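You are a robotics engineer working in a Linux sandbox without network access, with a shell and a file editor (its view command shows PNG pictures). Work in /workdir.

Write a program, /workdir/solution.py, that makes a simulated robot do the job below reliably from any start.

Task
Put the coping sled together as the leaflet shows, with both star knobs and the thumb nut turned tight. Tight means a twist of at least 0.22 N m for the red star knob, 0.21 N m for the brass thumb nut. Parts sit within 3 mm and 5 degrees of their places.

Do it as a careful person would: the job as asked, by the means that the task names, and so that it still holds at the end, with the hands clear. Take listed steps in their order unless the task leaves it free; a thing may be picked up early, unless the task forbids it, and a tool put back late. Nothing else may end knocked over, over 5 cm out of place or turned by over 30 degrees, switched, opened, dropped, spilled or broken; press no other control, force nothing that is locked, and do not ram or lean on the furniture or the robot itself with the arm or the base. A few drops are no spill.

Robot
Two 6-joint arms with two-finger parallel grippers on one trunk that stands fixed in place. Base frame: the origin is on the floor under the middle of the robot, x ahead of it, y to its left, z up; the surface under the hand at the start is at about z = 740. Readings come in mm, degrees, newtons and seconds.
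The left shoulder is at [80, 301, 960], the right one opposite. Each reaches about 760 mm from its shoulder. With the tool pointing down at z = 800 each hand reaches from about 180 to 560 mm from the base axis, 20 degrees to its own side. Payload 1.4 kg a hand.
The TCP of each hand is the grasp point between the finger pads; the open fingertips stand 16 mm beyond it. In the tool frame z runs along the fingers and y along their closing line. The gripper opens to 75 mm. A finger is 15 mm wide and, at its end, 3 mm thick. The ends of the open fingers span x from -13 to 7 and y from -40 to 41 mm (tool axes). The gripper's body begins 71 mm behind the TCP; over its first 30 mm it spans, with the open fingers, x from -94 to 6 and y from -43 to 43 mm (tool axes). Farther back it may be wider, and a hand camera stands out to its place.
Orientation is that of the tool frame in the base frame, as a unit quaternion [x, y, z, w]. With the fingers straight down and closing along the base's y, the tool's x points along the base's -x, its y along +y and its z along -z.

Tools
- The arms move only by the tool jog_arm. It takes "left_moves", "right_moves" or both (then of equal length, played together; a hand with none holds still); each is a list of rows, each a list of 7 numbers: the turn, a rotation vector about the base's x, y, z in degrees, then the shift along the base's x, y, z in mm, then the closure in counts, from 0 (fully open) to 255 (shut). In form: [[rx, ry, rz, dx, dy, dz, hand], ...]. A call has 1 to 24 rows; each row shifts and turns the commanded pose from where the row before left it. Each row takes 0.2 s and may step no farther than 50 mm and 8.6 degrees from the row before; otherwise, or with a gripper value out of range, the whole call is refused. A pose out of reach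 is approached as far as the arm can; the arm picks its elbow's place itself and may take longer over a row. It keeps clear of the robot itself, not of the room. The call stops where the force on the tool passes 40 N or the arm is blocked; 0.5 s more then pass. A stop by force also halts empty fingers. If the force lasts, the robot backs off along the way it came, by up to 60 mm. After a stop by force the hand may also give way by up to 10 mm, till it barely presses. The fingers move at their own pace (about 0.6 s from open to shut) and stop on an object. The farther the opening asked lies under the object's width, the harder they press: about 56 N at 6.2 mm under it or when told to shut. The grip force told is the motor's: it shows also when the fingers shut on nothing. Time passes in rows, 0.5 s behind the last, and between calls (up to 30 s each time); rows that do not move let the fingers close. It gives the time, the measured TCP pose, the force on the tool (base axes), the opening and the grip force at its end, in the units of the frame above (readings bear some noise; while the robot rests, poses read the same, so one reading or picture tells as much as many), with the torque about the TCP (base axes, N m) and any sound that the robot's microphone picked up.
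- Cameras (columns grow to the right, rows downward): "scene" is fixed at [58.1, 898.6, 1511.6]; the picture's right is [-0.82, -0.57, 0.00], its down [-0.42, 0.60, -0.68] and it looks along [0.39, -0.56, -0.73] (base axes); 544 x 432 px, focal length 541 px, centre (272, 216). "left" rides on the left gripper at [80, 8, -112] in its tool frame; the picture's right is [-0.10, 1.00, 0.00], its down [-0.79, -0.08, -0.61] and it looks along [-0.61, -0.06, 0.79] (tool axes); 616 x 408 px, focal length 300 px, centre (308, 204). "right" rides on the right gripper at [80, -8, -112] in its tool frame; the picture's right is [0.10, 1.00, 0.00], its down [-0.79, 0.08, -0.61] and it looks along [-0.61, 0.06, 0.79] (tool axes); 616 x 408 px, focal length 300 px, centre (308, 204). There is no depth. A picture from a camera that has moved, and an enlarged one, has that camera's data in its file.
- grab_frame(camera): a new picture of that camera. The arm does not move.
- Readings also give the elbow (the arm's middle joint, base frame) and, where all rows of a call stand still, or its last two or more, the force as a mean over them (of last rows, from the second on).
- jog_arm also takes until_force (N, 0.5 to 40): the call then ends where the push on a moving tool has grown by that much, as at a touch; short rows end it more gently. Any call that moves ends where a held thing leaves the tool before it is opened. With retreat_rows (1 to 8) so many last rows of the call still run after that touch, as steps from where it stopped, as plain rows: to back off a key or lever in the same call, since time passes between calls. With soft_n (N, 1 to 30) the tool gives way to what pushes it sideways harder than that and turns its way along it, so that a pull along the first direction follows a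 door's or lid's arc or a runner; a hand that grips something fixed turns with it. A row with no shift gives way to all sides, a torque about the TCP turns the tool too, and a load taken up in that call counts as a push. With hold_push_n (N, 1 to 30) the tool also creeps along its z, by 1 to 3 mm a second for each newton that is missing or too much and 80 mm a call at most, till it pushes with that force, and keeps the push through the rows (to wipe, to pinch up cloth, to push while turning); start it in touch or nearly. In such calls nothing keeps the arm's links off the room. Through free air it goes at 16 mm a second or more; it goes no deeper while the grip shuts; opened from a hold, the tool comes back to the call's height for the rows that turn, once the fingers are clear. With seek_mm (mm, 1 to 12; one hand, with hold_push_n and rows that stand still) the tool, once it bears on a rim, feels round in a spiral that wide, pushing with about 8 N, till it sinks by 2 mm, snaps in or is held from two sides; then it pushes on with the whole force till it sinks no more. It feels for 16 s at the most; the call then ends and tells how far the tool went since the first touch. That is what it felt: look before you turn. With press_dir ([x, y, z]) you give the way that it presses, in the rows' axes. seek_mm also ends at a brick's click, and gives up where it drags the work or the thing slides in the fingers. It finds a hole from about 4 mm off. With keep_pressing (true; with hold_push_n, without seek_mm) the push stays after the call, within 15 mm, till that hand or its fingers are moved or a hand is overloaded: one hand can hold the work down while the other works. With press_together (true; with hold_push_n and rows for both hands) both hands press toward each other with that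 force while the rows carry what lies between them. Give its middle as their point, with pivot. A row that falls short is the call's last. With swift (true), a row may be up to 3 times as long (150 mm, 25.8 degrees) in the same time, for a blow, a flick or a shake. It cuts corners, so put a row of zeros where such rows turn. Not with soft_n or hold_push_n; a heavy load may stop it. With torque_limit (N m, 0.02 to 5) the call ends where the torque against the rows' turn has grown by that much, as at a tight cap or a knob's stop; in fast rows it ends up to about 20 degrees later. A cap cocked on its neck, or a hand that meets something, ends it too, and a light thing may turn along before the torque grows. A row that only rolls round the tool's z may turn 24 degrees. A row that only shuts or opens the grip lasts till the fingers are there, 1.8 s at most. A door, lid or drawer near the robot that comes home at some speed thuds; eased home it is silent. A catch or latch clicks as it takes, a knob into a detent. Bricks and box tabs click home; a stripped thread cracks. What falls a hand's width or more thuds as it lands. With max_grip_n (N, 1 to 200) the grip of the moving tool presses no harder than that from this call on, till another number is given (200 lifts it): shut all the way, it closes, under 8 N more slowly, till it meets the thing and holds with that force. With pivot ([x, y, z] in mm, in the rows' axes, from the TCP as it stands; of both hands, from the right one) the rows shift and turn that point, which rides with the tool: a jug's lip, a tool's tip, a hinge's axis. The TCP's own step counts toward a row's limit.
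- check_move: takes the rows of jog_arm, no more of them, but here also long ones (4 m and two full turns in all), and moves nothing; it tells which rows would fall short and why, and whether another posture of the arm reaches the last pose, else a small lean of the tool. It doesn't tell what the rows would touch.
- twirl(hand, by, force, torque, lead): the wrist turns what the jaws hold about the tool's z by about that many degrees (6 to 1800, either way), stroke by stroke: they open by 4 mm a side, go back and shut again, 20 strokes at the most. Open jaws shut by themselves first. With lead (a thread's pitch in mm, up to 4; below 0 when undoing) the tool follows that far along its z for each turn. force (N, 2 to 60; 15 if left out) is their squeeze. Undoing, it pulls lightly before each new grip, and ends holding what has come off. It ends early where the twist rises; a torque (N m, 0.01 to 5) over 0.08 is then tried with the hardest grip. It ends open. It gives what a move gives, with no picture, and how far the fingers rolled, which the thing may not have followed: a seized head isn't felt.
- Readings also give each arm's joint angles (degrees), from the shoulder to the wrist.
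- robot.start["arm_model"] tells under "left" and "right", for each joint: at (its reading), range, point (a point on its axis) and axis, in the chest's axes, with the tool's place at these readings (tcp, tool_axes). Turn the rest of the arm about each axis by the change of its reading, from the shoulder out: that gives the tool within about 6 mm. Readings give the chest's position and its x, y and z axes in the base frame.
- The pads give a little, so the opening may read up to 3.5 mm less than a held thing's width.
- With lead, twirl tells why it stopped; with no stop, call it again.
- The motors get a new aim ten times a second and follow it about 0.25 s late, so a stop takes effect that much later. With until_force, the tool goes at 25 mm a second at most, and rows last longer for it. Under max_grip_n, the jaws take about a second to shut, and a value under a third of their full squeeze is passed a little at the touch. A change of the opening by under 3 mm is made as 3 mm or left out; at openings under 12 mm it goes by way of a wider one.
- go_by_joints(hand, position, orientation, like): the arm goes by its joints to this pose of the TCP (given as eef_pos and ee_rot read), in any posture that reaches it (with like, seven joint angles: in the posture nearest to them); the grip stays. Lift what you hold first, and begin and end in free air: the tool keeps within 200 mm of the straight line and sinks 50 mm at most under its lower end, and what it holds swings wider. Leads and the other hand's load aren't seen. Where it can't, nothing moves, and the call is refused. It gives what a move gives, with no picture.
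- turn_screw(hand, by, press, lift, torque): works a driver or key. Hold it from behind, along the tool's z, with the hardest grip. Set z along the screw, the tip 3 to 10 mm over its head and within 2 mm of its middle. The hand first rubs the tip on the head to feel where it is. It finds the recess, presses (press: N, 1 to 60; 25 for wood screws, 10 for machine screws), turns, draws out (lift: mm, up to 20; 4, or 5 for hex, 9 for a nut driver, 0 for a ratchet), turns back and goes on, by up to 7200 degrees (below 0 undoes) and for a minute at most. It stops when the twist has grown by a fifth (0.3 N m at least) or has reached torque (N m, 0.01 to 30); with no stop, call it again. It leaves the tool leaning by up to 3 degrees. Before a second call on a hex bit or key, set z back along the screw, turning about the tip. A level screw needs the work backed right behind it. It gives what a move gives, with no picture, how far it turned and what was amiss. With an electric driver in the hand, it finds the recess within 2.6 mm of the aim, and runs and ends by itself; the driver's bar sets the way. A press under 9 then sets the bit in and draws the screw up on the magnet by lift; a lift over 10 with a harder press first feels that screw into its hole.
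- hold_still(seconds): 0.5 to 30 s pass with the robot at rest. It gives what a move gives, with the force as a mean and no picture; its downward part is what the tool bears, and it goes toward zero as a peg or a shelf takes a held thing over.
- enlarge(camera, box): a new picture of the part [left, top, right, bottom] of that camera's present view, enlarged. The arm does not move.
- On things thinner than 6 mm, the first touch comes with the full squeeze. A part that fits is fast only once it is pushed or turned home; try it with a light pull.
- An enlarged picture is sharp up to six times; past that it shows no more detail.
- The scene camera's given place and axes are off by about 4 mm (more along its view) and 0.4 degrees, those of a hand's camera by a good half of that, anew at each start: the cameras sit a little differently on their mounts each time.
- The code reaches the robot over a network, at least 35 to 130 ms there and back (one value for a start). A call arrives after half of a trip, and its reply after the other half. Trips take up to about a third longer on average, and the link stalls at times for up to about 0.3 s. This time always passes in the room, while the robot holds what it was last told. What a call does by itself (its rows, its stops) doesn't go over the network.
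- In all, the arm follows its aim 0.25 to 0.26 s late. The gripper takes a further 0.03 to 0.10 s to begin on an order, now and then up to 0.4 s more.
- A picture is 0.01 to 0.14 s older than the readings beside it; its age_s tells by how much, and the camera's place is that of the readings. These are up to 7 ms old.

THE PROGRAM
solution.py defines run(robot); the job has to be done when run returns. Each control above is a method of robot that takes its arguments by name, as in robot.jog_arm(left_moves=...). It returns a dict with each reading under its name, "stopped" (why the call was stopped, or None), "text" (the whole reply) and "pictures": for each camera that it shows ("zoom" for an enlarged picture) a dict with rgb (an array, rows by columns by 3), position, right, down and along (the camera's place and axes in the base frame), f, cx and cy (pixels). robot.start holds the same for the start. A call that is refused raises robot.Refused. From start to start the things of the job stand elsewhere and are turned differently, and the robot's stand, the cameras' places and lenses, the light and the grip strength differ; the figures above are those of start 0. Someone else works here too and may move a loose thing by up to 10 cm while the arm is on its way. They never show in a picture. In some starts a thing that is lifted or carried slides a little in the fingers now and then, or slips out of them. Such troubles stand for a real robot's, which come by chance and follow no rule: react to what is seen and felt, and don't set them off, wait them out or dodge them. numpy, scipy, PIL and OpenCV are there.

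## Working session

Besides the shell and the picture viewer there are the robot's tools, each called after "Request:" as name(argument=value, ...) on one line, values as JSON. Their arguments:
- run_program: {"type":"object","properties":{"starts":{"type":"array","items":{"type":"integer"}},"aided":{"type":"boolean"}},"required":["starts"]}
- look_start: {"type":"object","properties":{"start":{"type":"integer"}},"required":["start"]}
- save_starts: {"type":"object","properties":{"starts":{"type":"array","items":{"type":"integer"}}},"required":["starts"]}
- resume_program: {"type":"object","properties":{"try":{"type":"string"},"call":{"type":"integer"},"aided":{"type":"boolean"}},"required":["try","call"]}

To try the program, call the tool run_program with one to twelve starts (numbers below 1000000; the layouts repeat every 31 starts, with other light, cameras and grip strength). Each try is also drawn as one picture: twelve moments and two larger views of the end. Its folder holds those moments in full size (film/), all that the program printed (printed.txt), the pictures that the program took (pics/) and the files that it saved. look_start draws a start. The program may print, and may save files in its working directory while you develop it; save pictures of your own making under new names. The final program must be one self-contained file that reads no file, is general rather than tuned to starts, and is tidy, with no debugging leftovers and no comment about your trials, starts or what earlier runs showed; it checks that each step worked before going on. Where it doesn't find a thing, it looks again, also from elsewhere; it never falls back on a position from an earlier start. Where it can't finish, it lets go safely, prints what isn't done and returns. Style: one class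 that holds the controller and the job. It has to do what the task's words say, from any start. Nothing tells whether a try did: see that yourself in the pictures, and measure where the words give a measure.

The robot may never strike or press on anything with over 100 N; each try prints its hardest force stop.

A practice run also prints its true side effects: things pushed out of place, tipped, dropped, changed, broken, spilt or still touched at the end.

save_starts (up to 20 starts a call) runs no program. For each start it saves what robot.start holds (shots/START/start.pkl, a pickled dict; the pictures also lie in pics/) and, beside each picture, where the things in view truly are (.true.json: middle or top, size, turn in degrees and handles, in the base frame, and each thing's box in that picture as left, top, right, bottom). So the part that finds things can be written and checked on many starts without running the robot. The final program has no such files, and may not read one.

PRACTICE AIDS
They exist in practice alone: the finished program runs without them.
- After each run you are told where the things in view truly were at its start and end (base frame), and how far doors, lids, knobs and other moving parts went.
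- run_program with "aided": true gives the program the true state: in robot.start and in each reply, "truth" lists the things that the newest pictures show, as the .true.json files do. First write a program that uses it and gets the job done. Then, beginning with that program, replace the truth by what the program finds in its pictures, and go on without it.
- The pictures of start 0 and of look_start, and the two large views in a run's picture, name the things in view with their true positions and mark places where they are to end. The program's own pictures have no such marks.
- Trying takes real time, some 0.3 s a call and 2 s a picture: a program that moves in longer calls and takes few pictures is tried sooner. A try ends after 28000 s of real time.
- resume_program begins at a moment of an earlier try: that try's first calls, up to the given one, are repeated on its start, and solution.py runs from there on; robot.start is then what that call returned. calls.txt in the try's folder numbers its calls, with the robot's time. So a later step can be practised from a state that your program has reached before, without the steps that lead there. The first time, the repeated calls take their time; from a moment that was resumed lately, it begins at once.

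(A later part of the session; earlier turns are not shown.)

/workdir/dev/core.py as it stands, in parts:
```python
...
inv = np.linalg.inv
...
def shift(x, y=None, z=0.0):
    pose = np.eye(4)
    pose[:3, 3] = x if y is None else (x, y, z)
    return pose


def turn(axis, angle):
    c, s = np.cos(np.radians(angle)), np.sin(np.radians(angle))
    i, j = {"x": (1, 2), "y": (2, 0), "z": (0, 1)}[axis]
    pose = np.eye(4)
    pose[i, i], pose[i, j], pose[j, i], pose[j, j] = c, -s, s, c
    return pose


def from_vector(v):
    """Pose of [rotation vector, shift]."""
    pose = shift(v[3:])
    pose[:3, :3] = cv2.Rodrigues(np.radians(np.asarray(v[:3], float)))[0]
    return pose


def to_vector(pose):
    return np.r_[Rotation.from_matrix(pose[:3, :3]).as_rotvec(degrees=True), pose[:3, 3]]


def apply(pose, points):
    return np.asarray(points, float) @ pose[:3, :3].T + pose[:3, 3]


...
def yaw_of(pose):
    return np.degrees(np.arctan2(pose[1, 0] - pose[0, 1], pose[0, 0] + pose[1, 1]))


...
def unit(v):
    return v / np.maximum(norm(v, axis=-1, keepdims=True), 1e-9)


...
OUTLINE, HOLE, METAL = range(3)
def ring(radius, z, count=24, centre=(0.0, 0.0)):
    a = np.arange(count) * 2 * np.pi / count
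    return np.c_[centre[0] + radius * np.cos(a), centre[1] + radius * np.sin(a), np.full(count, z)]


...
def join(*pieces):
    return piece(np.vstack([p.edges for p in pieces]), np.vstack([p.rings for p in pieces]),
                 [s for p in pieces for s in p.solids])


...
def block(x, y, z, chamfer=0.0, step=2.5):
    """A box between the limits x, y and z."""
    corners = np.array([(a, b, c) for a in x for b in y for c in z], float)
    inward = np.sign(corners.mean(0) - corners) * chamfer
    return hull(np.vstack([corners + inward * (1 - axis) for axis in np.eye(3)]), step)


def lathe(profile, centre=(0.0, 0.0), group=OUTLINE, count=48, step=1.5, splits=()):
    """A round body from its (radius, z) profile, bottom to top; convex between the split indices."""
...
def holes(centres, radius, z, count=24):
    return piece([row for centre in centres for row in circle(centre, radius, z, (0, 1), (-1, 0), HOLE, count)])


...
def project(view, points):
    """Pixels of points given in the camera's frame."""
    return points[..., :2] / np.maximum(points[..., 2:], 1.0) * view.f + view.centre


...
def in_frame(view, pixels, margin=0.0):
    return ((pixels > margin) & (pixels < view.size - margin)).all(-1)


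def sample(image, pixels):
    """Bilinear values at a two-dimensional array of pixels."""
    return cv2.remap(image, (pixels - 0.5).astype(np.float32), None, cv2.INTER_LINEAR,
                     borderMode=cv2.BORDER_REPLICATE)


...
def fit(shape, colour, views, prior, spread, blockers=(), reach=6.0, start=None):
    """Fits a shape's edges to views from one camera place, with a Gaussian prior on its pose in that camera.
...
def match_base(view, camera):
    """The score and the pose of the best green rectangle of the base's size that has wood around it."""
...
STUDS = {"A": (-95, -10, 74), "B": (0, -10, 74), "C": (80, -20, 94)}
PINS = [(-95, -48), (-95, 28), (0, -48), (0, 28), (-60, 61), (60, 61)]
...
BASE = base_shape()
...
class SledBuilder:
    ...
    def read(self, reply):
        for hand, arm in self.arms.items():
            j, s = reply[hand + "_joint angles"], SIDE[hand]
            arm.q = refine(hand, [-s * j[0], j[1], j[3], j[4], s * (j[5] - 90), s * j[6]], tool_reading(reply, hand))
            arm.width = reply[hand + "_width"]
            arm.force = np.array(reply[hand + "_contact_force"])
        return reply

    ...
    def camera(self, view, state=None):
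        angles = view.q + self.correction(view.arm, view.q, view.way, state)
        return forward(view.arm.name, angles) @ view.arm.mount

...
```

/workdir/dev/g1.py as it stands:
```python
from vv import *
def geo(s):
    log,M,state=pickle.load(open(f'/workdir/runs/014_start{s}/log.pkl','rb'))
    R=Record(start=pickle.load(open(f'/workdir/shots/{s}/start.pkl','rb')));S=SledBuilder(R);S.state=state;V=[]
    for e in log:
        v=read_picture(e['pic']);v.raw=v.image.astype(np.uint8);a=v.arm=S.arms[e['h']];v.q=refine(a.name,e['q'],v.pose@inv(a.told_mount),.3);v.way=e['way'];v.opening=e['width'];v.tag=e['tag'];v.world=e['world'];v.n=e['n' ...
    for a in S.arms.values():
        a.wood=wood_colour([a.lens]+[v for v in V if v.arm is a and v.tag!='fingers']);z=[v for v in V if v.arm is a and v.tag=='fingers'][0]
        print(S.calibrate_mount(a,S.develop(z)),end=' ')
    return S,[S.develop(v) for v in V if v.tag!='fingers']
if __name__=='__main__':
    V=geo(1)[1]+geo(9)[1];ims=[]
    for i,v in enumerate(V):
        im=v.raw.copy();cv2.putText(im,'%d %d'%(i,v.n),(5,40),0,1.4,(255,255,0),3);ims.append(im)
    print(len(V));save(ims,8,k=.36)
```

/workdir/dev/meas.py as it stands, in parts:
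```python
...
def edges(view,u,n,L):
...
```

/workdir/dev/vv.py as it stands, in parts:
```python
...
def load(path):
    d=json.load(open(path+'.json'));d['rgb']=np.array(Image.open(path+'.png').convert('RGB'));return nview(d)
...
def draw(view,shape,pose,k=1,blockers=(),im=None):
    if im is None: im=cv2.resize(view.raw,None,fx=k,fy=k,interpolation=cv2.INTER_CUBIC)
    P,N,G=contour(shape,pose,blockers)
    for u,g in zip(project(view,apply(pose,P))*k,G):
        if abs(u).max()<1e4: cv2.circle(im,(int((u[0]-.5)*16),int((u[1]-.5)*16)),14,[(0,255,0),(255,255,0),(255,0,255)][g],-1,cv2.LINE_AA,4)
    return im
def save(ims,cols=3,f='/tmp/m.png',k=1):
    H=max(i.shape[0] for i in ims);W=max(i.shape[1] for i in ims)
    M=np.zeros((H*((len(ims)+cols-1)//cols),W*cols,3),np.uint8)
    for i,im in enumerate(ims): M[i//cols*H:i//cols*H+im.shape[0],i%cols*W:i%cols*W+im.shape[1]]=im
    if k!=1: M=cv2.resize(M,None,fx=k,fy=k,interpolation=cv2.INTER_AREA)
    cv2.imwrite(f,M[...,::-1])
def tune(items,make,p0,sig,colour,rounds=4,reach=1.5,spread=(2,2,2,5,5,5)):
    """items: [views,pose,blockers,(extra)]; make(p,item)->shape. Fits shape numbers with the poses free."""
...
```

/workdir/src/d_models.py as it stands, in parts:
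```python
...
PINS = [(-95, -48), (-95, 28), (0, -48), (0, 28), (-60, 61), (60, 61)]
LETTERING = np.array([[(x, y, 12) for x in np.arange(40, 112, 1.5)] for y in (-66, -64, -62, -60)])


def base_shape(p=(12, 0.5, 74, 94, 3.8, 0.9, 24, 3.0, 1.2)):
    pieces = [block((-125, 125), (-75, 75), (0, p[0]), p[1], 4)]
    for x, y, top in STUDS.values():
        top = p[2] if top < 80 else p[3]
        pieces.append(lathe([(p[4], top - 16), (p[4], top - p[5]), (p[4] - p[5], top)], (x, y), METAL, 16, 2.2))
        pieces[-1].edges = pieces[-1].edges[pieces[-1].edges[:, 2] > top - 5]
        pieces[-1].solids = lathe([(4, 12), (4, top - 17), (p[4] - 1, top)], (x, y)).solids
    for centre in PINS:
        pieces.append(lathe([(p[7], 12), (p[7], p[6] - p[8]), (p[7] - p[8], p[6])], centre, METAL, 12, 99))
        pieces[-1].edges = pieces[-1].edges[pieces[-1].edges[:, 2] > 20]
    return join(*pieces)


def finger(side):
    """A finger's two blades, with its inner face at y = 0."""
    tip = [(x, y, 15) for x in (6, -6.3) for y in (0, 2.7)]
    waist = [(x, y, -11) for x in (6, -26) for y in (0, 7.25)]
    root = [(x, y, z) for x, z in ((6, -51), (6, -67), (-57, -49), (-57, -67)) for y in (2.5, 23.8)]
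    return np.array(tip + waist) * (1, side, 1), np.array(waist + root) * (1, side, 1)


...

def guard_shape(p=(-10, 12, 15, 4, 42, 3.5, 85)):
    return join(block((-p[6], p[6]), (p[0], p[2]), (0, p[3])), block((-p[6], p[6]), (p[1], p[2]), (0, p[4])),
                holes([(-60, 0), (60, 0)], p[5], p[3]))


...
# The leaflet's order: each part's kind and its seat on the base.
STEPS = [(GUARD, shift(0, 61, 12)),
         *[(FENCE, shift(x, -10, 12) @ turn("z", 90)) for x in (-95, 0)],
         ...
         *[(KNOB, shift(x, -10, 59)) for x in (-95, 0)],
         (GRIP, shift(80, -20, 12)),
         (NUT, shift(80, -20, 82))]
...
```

View /tmp/m.png

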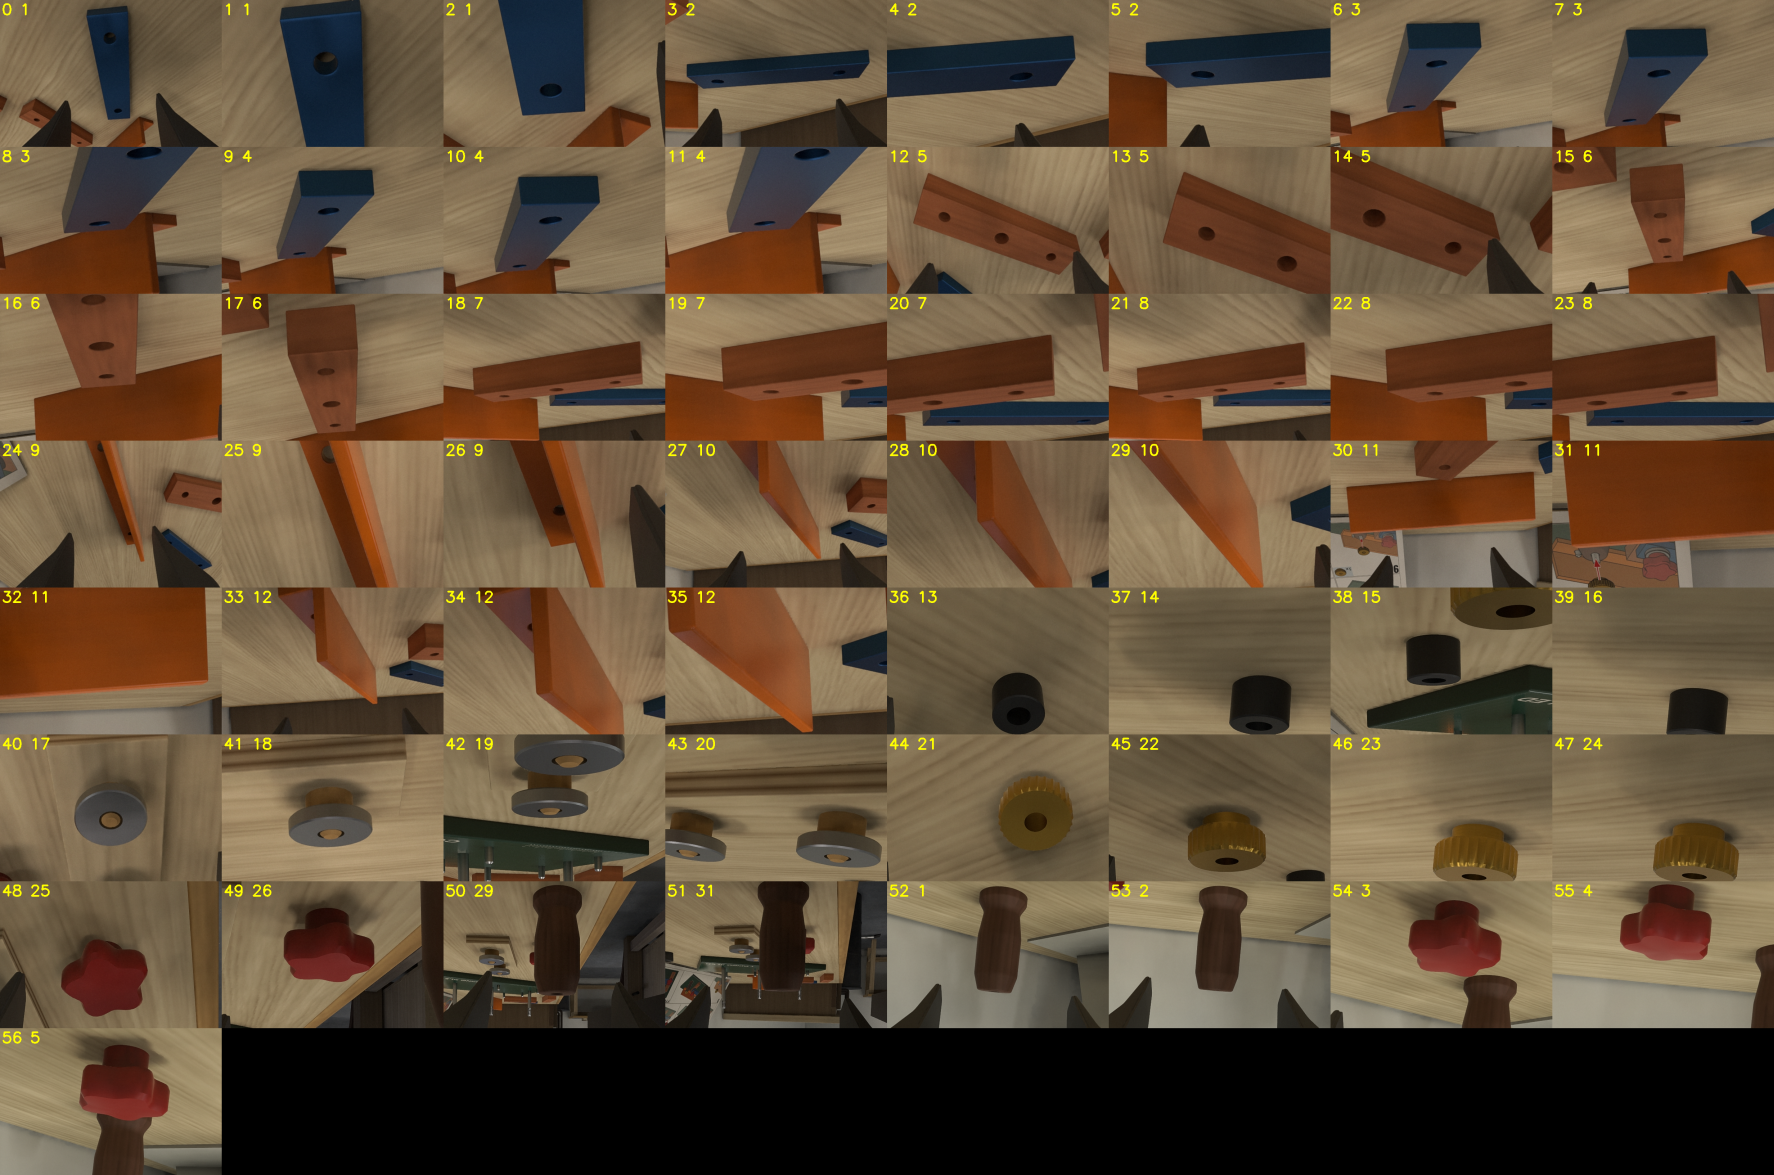

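```bash
cd /workdir/dev; cat > g2.py <<'EOF'
from g1 import *
S,V=geo(5);G={}
for v in V: G.setdefault(v.n,[]).append(v)
items=[];ims=[]
for n,vs in G.items():
    v=vs[0];P=inv(S.camera(v))@match_base(v,S.camera(v))[1];E=inv(S.camera(v))@v.world
    P=P@turn('z',180*(abs(yaw_of(inv(E)@P))>90))
    f=fit(BASE,'green',[v],P,np.diag([3,3,5,10,10,10.])**2,v.fingers,12)
    f=fit(BASE,'green',vs,f.pose,np.diag([1,1,1,3,3,3.])**2,v.fingers,3)
    print(n,len(vs),f.share,f.count,to_vector(inv(E)@f.pose),np.sqrt(np.diag(f.spread)));items.append([vs,f.pose,v.fingers])
pickle.dump([(it[1]) for it in items],open('/tmp/bp.pkl','wb'))
for vs,P,bl in items[2:4]:
    for v in vs[1:9]: ims.append(draw(v,BASE,P,1,bl))
save(ims,4,k=.8)
EOF
python3 g2.py
```

```text
True True 1 11 0.7566666666666667 227 [ 4.62  1.26  6.85 -4.04 14.8  -1.69] [0.04 0.05 0.03 0.09 0.04 0.12]
2 12 0.7811550151975684 257 [ 4.27  0.46  6.96  3.53 12.09 -1.33] [0.04 0.04 0.02 0.03 0.03 0.06]
3 11 0.9014925373134328 302 [ 5.14  1.71  6.2  -8.03 15.89  1.94] [0.03 0.04 0.03 0.08 0.05 0.1 ]
4 12 0.9 270 [ 4.63 -0.75  6.02  5.33 12.76  2.6 ] [0.04 0.02 0.03 0.03 0.05 0.05]
5 9 0.8110749185667753 249 [ 6.05  0.48  5.17  1.44 20.9   3.46] [0.03 0.05 0.03 0.14 0.06 0.13]
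6 10 0.9014084507042254 256 [ 4.03 -1.72  5.24  8.86  8.85  5.86] [0.04 0.02 0.04 0.05 0.06 0.06]
7 13 0.8642857142857143 363 [ 3.44  0.93  6.86 -1.47 14.68 -3.59] [0.04 0.04 0.02 0.03 0.03 0.07]
```

View /tmp/m.png

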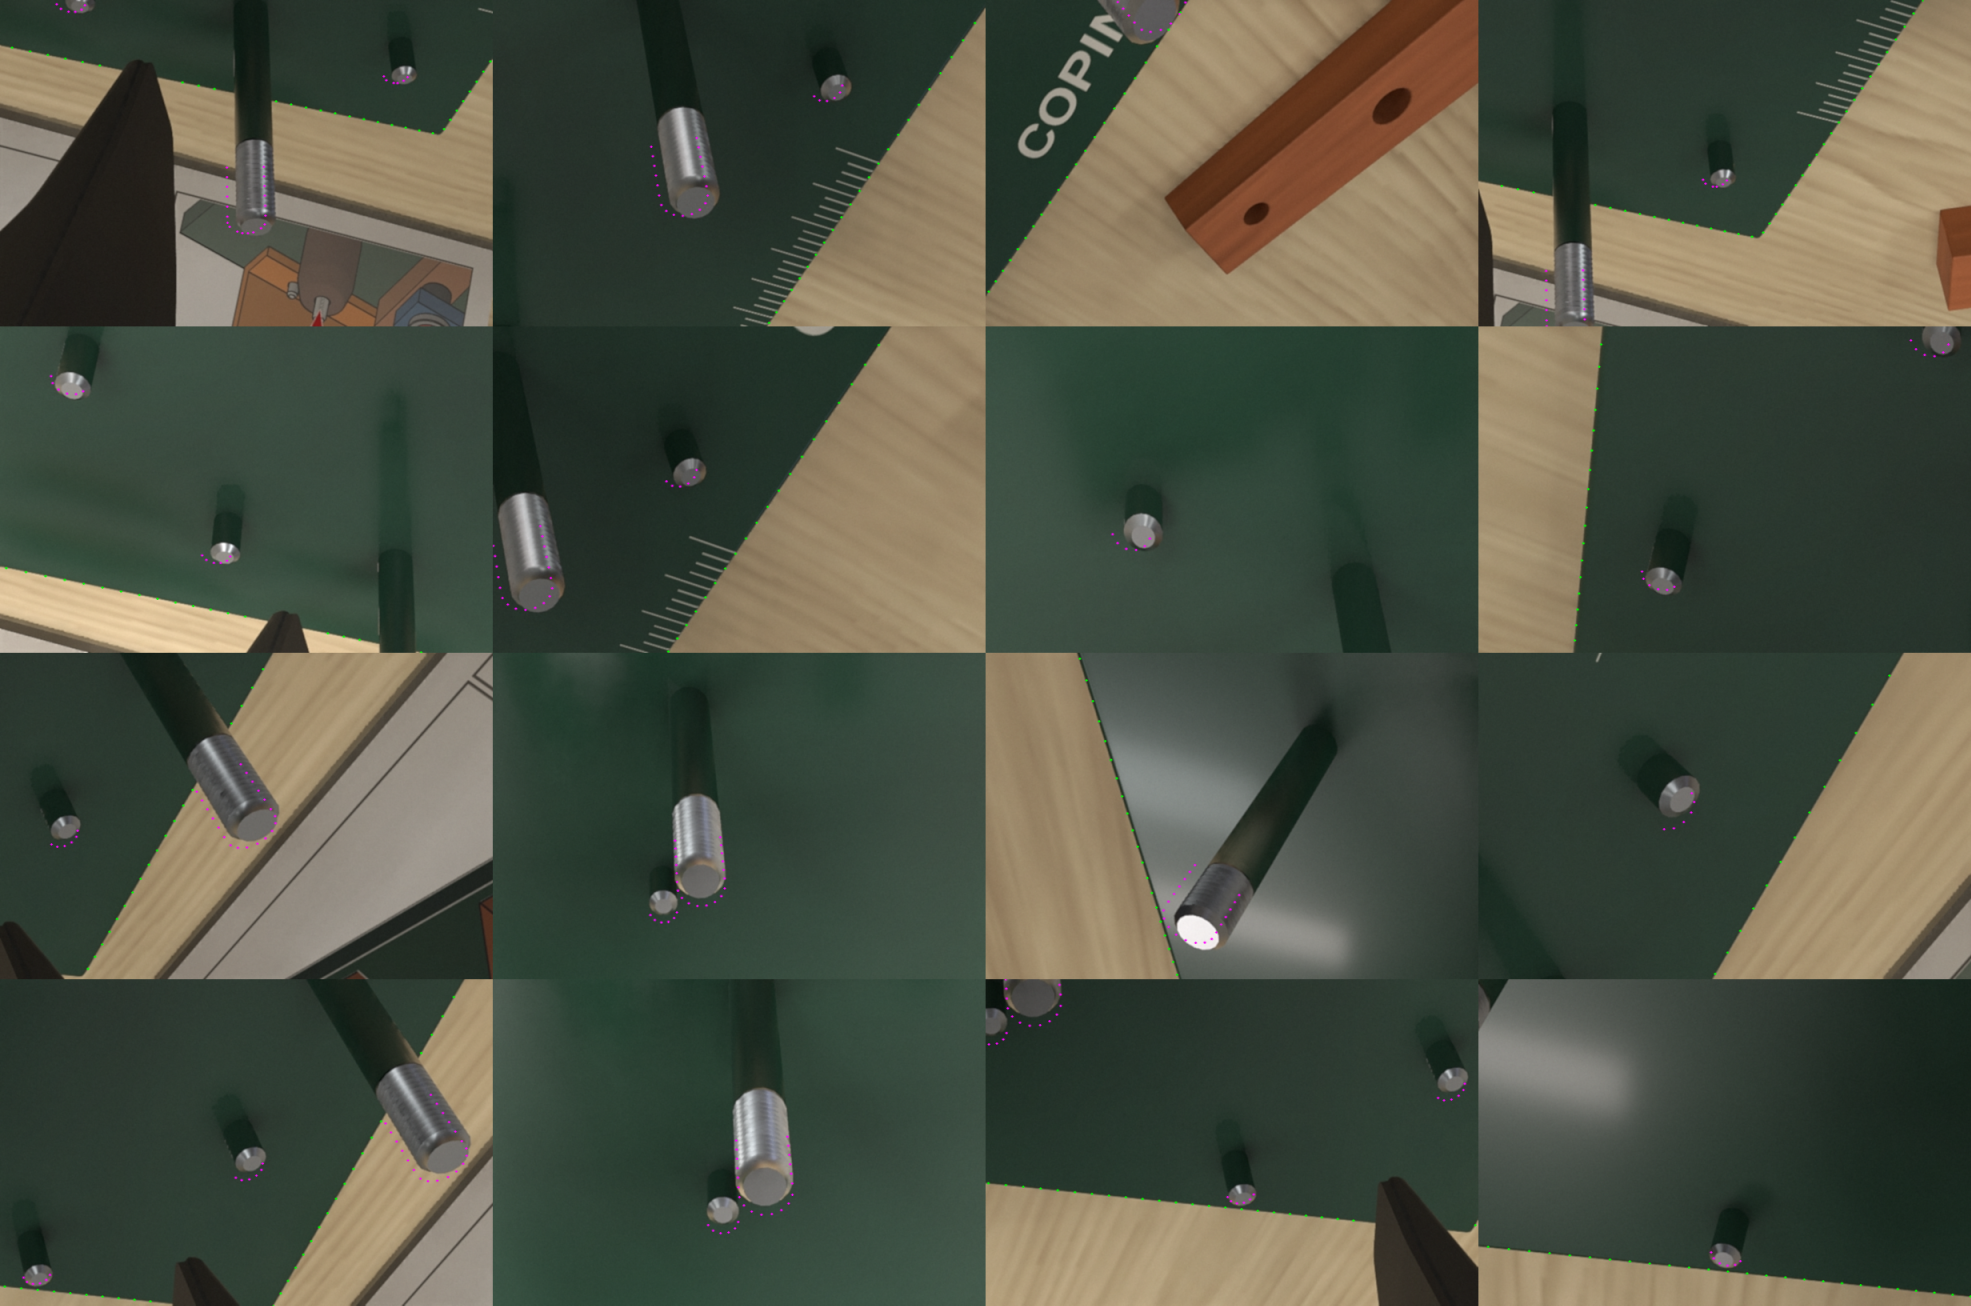

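```bash
cd /workdir/dev; cat > g3.py <<'EOF'
from g1 import *
from scipy.optimize import minimize
S,V=geo(5);G={}
for v in V: G.setdefault(v.n,[]).append(v)
PL=block((-125,125),(-75,75),(0,12),.01,4);PL.solids=BASE.solids
poses=[]
for vs,P in zip(G.values(),pickle.load(open('/tmp/bp.pkl','rb'))):
    f=fit(PL,'green',vs,P,np.diag([1,1,1,3,3,3.])**2,vs[0].fingers,2);poses.append(f.pose);print(f.share,to_vector(inv(P)@f.pose))
for v in V:
    g=cv2.GaussianBlur(np.log(v.image[...,0]+.1),(0,0),1.5);v.g=np.dstack([cv2.Sobel(g,-1,1,0),cv2.Sobel(g,-1,0,1)])
def score(c,r,per=False):
    out=[]
    for vs,P in zip(G.values(),poses):
        best=None
        for v in vs[1:]:
            u=project(v,apply(P,ring(r,c[2],32,c[:2])))
            if in_frame(v,u,10).all() and not sample(v.hand.astype(np.float32),u[None]).any() and (best is None or v.f>best[0].f): best=v,u
        if best:
            v,u=best;t=unit(np.roll(u,1,0)-np.roll(u,-1,0));n=t[:,::-1]*(1,-1)
            out.append(np.sqrt(np.abs((sample(v.g,u[None])[0]*n).sum(1))).mean())
    return out if per else np.sum(out)
for c0,r in [(s,2.8) for s in STUDS.values()]+[((*p,24),1.7) for p in PINS]:
    c0=np.array(c0,float);g=[c0+(a,b,c) for a in np.arange(-1,1.1,.5) for b in np.arange(-3,3.1,.5) for c in np.arange(-2,2.1,1)]
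    c=max(g,key=lambda c:score(c,r));x=minimize(lambda x:-score(x[:3],x[3]),[*c,r],method='Nelder-Mead',options=dict(initial_simplex=np.r_[c,r]+np.vstack([np.zeros(4),np.eye(4)*.3]),xatol=.01,fatol=1e-3)).x
    print(c0,x,np.array(score(x[:3],x[3],1)))
EOF
python3 g3.py
```

```text
True True 0.8006644518272426 [-0.92 -0.17 -0.03 -0.35  0.19 -0.2 ]
0.7883435582822086 [-0.35  0.11 -0.01  0.04  0.01 -0.31]
0.9198813056379822 [-0.09  0.03 -0.01 -0.03  0.03 -0.55]
0.9066666666666666 [-0.3   0.13  0.12  0.17  0.3  -0.49]
0.8516129032258064 [ 0.35 -0.69 -0.51 -1.35 -0.92  0.21]
0.9361702127659575 [-0.29 -0.22 -0.25 -0.57  0.21 -0.25]
0.8568019093078759 [-0.24  0.42  0.12  0.36  0.16 -0.67]
[-95. -10.  74.] [-95.33 -11.88  74.29   3.07] [0.5  0.78 0.54 0.64 0.57 0.55]
[  0. -10.  74.] [  0.07 -11.9   74.38   3.12] [0.76 0.97 0.68 0.66 0.35 0.69 1.28]
[ 80. -20.  94.] [ 78.24 -19.94  94.9    3.04] [0.9  1.23 0.7  1.12]
[-95. -48.  24.] [-93.46 -50.11  22.17   1.39] [1.07 1.14 0.82 1.06 0.81]
[-95.  28.  24.] [-93.74  25.77  22.01   1.38] [1.   0.63 1.13 0.99 1.08 0.9  0.86]
[  0. -48.  24.] [  0.12 -50.07  23.83   1.89] [0.85 1.4  0.62 1.39]
[ 0. 28. 24.] [ 0.16 26.09 24.08  1.83] [0.83 0.97 0.85 0.65 0.24 0.3  1.25]
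[-60.  61.  24.] [-58.63  59.74  23.76   1.36] [0.47 0.91 0.86 1.02 0.77 0.77]
[60. 61. 24.] [60.35 60.49 25.46  1.94] [0.63 1.24 0.85 0.64 1.23]
```

```bash
cd /workdir; python3 - <<'EOF'
p='src/d_models.py';s=open(p).read()
a=s.index('STUDS = ');b=s.index('LETTERING')
s=s[:a]+'''STUDS = {"A": (-95, -12, 74), "B": (0, -12, 74), "C": (78, -20, 94)}
PINS = [(-95, -50), (-95, 26), (0, -50), (0, 26), (-60, 60), (60, 60)]
'''+s[b:]
a=s.index('def base_shape');b=s.index('def finger')
s=s[:a]+'''def base_shape(p=(12, 0.01, 74, 94, 3.85, 3.0, 24, 3.0, 1.8, 1.0, 1.2, 0, 0, 0, 0, 0, 0)):
    pieces = [block((-125, 125), (-75, 75), (0, p[0]), p[1], 4)]
    for x, y, top in STUDS.values():
        x, y, top = (x + p[11], y + p[12], p[2]) if top < 80 else (x + p[13], y + p[14], p[3])
        pieces.append(lathe([(p[4], top - 16), (p[4], top - p[9]), (p[5], top)], (x, y), METAL, 16, 2.2))
        pieces[-1].edges = pieces[-1].edges[np.abs(pieces[-1].edges[:, 2] - top + 2) < 1.9]
        pieces[-1].solids = lathe([(4, 12), (4, top - 17), (3, top)], (x, y)).solids
        pieces.append(holes([(x, y)], p[5], top, 16))
    for x, y in PINS:
        centre = (x + p[11], y + p[12]) if y < 50 else (x + p[15], y + p[16])
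        pieces.append(lathe([(p[7], 12), (p[7], p[6] - p[10]), (p[8], p[6])], centre, METAL, 12, 99))
        pieces[-1].edges = pieces[-1].edges[:0]
        pieces.append(holes([centre], p[7], p[6] - p[10], 12))
        pieces[-1].solids, pieces[-2].solids = lathe([(2.6, 12), (2.6, 22.5)], centre).solids, []
    return join(*pieces)


'''+s[b:]
s=s.replace("shift(0, 61, 12)","shift(0, 60, 12)").replace(", -10, ",", -12, ").replace("shift(80, -20","shift(78, -20").replace("p=(-10, 12, 15","p=(-10, 12, 15")
open(p,'w').write(s)
EOF
cd dev; cat > g4.py <<'EOF'
from g1 import *
import inspect
S,V=geo(5);G={}
for v in V: G.setdefault(v.n,[]).append(v)
items=[[vs[1:],P,vs[0].fingers] for vs,P in zip(G.values(),pickle.load(open('/tmp/bp.pkl','rb')))]
p0=inspect.signature(base_shape).parameters['p'].default
p=tune(items,lambda p,k:base_shape(p),p0,[.5,.001]+[.5]*15,'green',4,1.0)
B=base_shape(p);ims=[]
for vs,P,bl in items[2:4]:
    for v in vs[0:8]: ims.append(draw(v,B,P,1,bl))
save(ims,4,k=.8)
for vs,it in zip(G.values(),items):
    v=vs[0];f=fit(BASE,'green',[v],it[1]@from_vector(np.array([.3,.3,.3,1,-1,1])),np.diag([1,1,1,3,3,3.])**2,v.fingers,4)
    print('%.2f'%f.share,to_vector(inv(it[1])@f.pose),np.array([apply(inv(it[1])@f.pose,s)-s for s in STUDS.values()]).ravel())
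EOF
python3 g4.py
```

```text
True True p [11.41  0.01 74.19 94.68  3.99  3.05 23.73  3.    1.8   1.84  1.47  0.   -0.02 -0.   -0.06 -0.21  0.21] 
sd [0.27 0.   0.27 0.27 0.01 0.01 0.38 0.01 0.5  0.11 0.38 0.05 0.03 0.07 0.06 0.05 0.06] med 0.062
0.81 [-0.05 -0.23  0.06 -0.21  0.1  -0.46] [-0.49  0.07 -0.83 -0.49  0.17 -0.45 -0.57  0.26 -0.13]
0.73 [-0.12  0.06 -0.14 -0.05 -0.07 -0.66] [-0.    0.32 -0.53 -0.    0.08 -0.63  0.   -0.07 -0.7 ]
0.95 [ 0.25 -0.28  0.17 -0.33  0.01 -0.56] [-0.66 -0.59 -1.08 -0.66 -0.31 -0.61 -0.74 -0.16 -0.26]
0.77 [-0.29 -0.07 -0.04  0.25 -0.33 -0.19] [ 0.14  0.11 -0.26  0.14  0.04 -0.13  0.11  0.09  0.01]
0.91 [ 0.1  -0.52 -0.17  0.6   0.27  0.87] [-0.1   0.42 -0.01 -0.11  0.14  0.85 -0.32 -0.12  1.54]
0.91 [-0.26  0.01 -0.04  0.2   0.32 -0.05] [ 0.2   0.74  0.01  0.2   0.66 -0.    0.19  0.69  0.03]
0.65 [-0.16  0.05  0.11 -0.22 -0.24 -0.83] [-0.13 -0.23 -0.71 -0.13 -0.04 -0.8  -0.09  0.17 -0.85]
```

View /tmp/m.png

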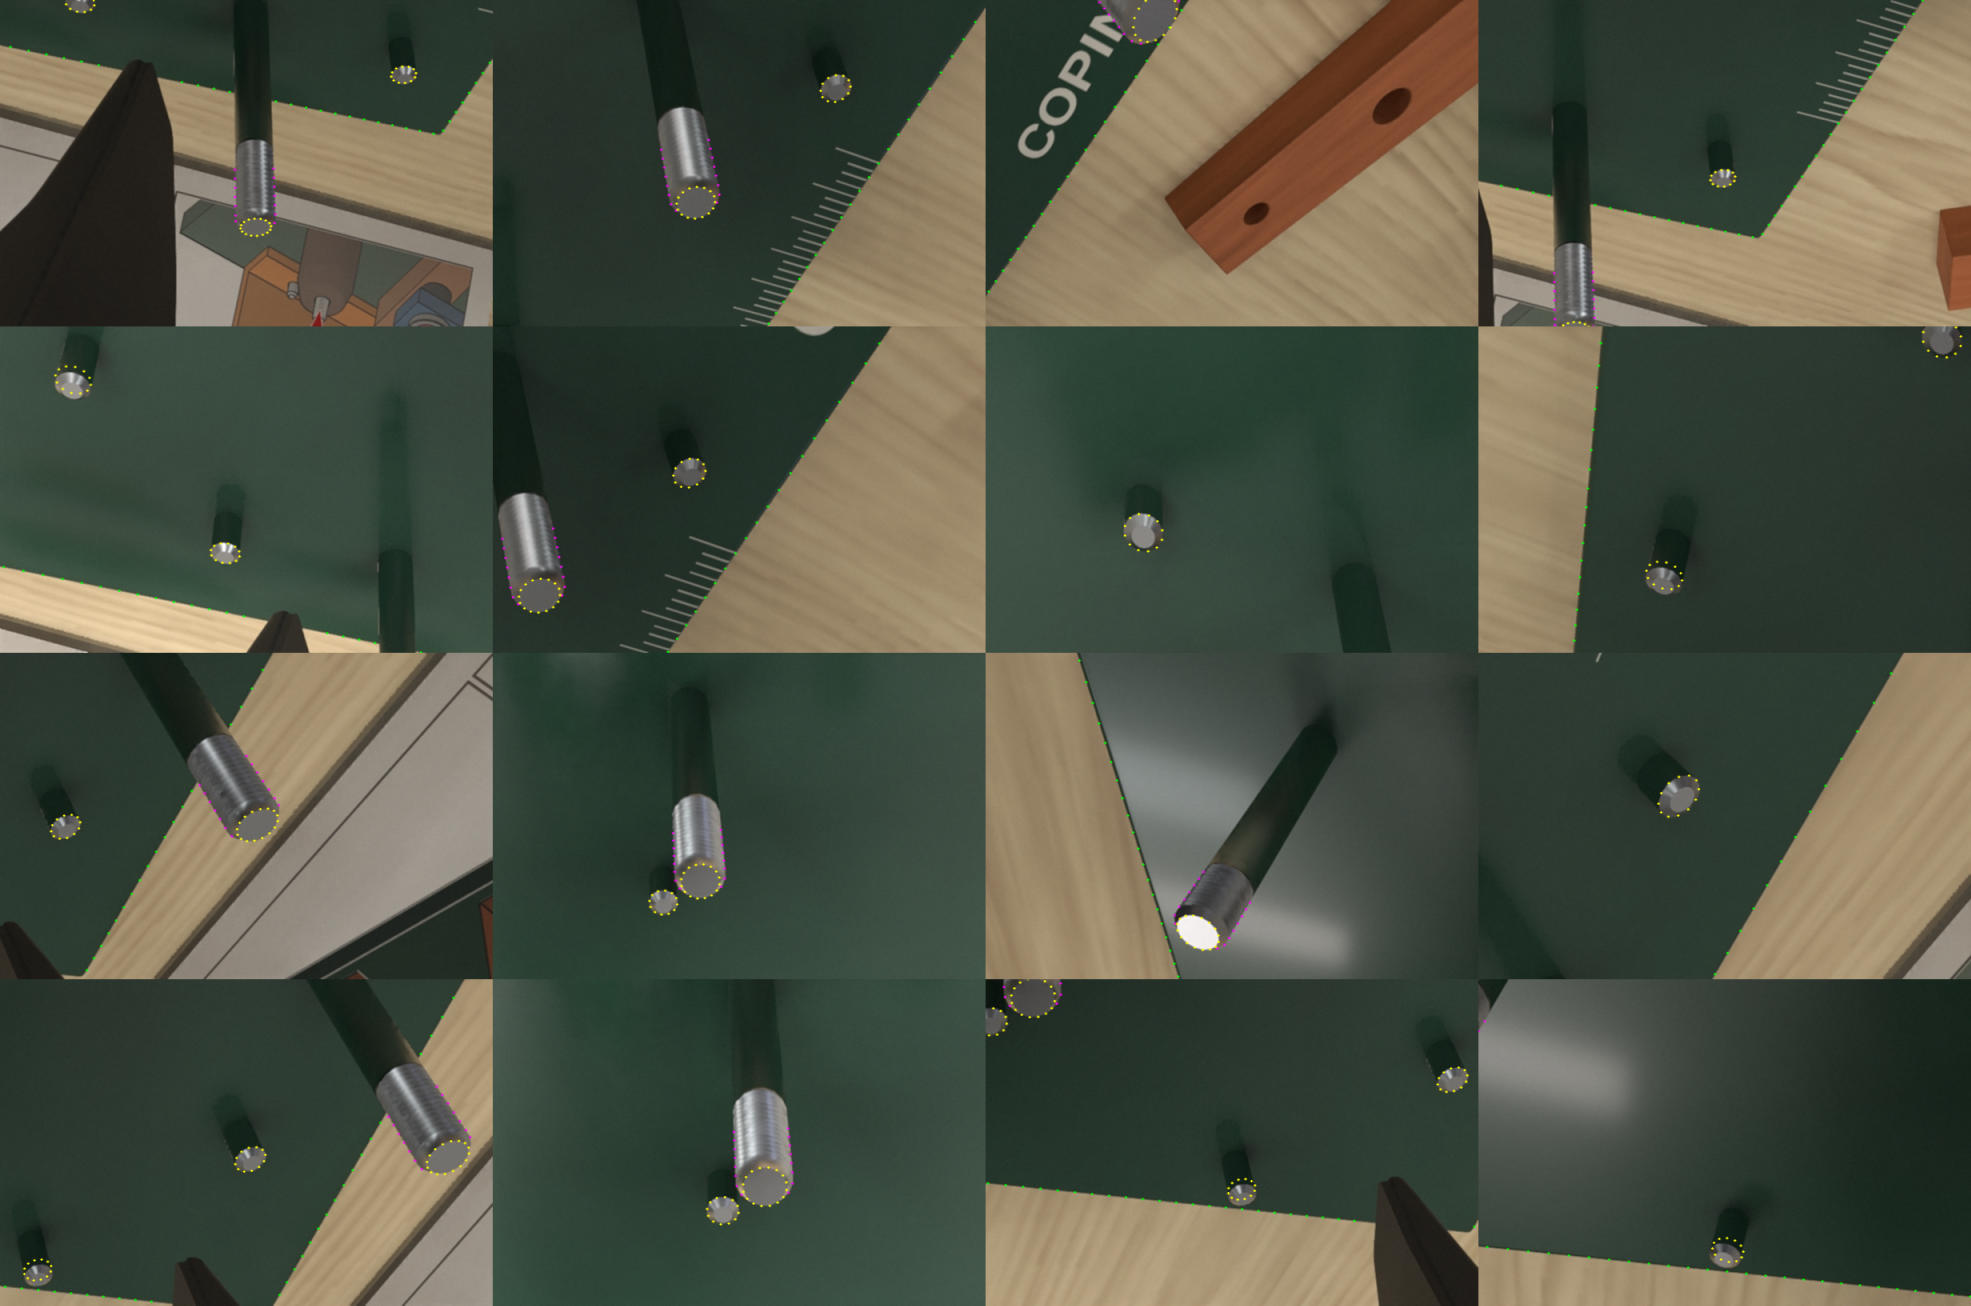

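```bash
cd /workdir; python3 - <<'EOF'
p='src/d_models.py';s=open(p).read()
a=s.index('def base_shape');b=s.index('def finger')
s=s[:a]+'''def base_shape(p=(12, 0.01, 74, 94, 4.0, 3.05, 24, 3.0, 1.8, 1.8, 1.5, 0, 0, 125, 75)):
    pieces = [block((-p[13], p[13]), (-p[14], p[14]), (0, p[0]), p[1], 4)]
    for x, y, top in STUDS.values():
        top = p[2] if top < 80 else p[3]
        pieces.append(lathe([(p[4], top - 16), (p[4], top - p[9]), (p[5], top)], (x, y), METAL, 16, 2.2))
        pieces[-1].edges = pieces[-1].edges[np.abs(pieces[-1].edges[:, 2] - top + 2) < 1.9]
        pieces[-1].solids = lathe([(4, 12), (4, top - 17), (3, top)], (x, y)).solids
        pieces.append(holes([(x, y)], p[5], top, 16))
    for x, y in PINS:
        centre = (x, y) if y < 50 else (x + p[11], y + p[12])
        pieces.append(lathe([(p[7], 12), (p[7], p[6] - p[10]), (p[8], p[6])], centre, METAL, 12, 99))
        pieces[-1].edges = pieces[-1].edges[pieces[-1].edges[:, 2] > p[6] - 0.5]
        pieces.append(holes([centre], p[7], p[6] - p[10], 12))
    return join(*pieces)


'''+s[b:]
open(p,'w').write(s)
EOF
cd dev; cat > g5.py <<'EOF'
from g1 import *
import inspect
S,V=geo(5);G={}
for v in V: G.setdefault(v.n,[]).append(v);v.im0=v.image
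p0=inspect.signature(base_shape).parameters['p'].default
for df,k1 in ((0,0),(.01,0),(-.01,0),(0,.015),(0,-.015)):
    for v in V:
        u=np.dstack(np.meshgrid(np.arange(v.size[0])+.5,np.arange(v.size[1])+.5))-v.centre
        v.image=sample(v.im0,v.centre+u*(1+df+k1*(u**2).sum(2,keepdims=True)/v.f**2))
    items=[[vs[1:],P,vs[0].fingers] for vs,P in zip(G.values(),pickle.load(open('/tmp/bp.pkl','rb')))]
    print(df,k1);p=tune(items,lambda p,k:base_shape(p),p0,[.001,.001]+[.5]*11+[.001,.5],'green',4,1.0)
EOF
python3 g5.py | grep -v ^sd.*xx
```

```text
True True 0 0
p [ 12.     0.01  74.75  95.23   3.99   3.05  23.91   3.     1.92   1.91   1.14  -0.15   0.05 125.    74.92] 
sd [0.   0.   0.05 0.07 0.01 0.01 0.22 0.01 0.25 0.11 0.22 0.04 0.05 0.   0.02] med 0.047
0.01 0
p [ 12.     0.01  74.97  95.62   3.98   3.05  23.96   2.99   1.94   1.92   1.1   -0.2    0.1  125.    74.92] 
sd [0.   0.   0.05 0.08 0.01 0.01 0.22 0.01 0.25 0.11 0.22 0.05 0.05 0.   0.02] med 0.085
-0.01 0
p [ 12.     0.01  74.49  94.73   3.98   3.05  24.11   2.99   1.71   1.95   1.44  -0.13   0.05 125.    74.91] 
sd [0.   0.   0.05 0.08 0.01 0.01 0.21 0.01 0.24 0.12 0.21 0.05 0.06 0.   0.02] med 0.082
0 0.015
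p [ 12.     0.01  74.95  95.66   3.98   3.05  24.17   2.98   1.76   1.94   1.35  -0.19   0.09 125.    74.92] 
sd [0.   0.   0.05 0.08 0.01 0.01 0.18 0.01 0.21 0.12 0.18 0.05 0.05 0.   0.02] med 0.083
0 -0.015
p [ 12.     0.01  74.49  94.76   3.99   3.06  24.07   2.98   1.73   1.91   1.36  -0.26   0.21 125.    74.93] 
sd [0.   0.   0.05 0.08 0.01 0.01 0.22 0.01 0.25 0.12 0.22 0.05 0.05 0.   0.02] med 0.086
```

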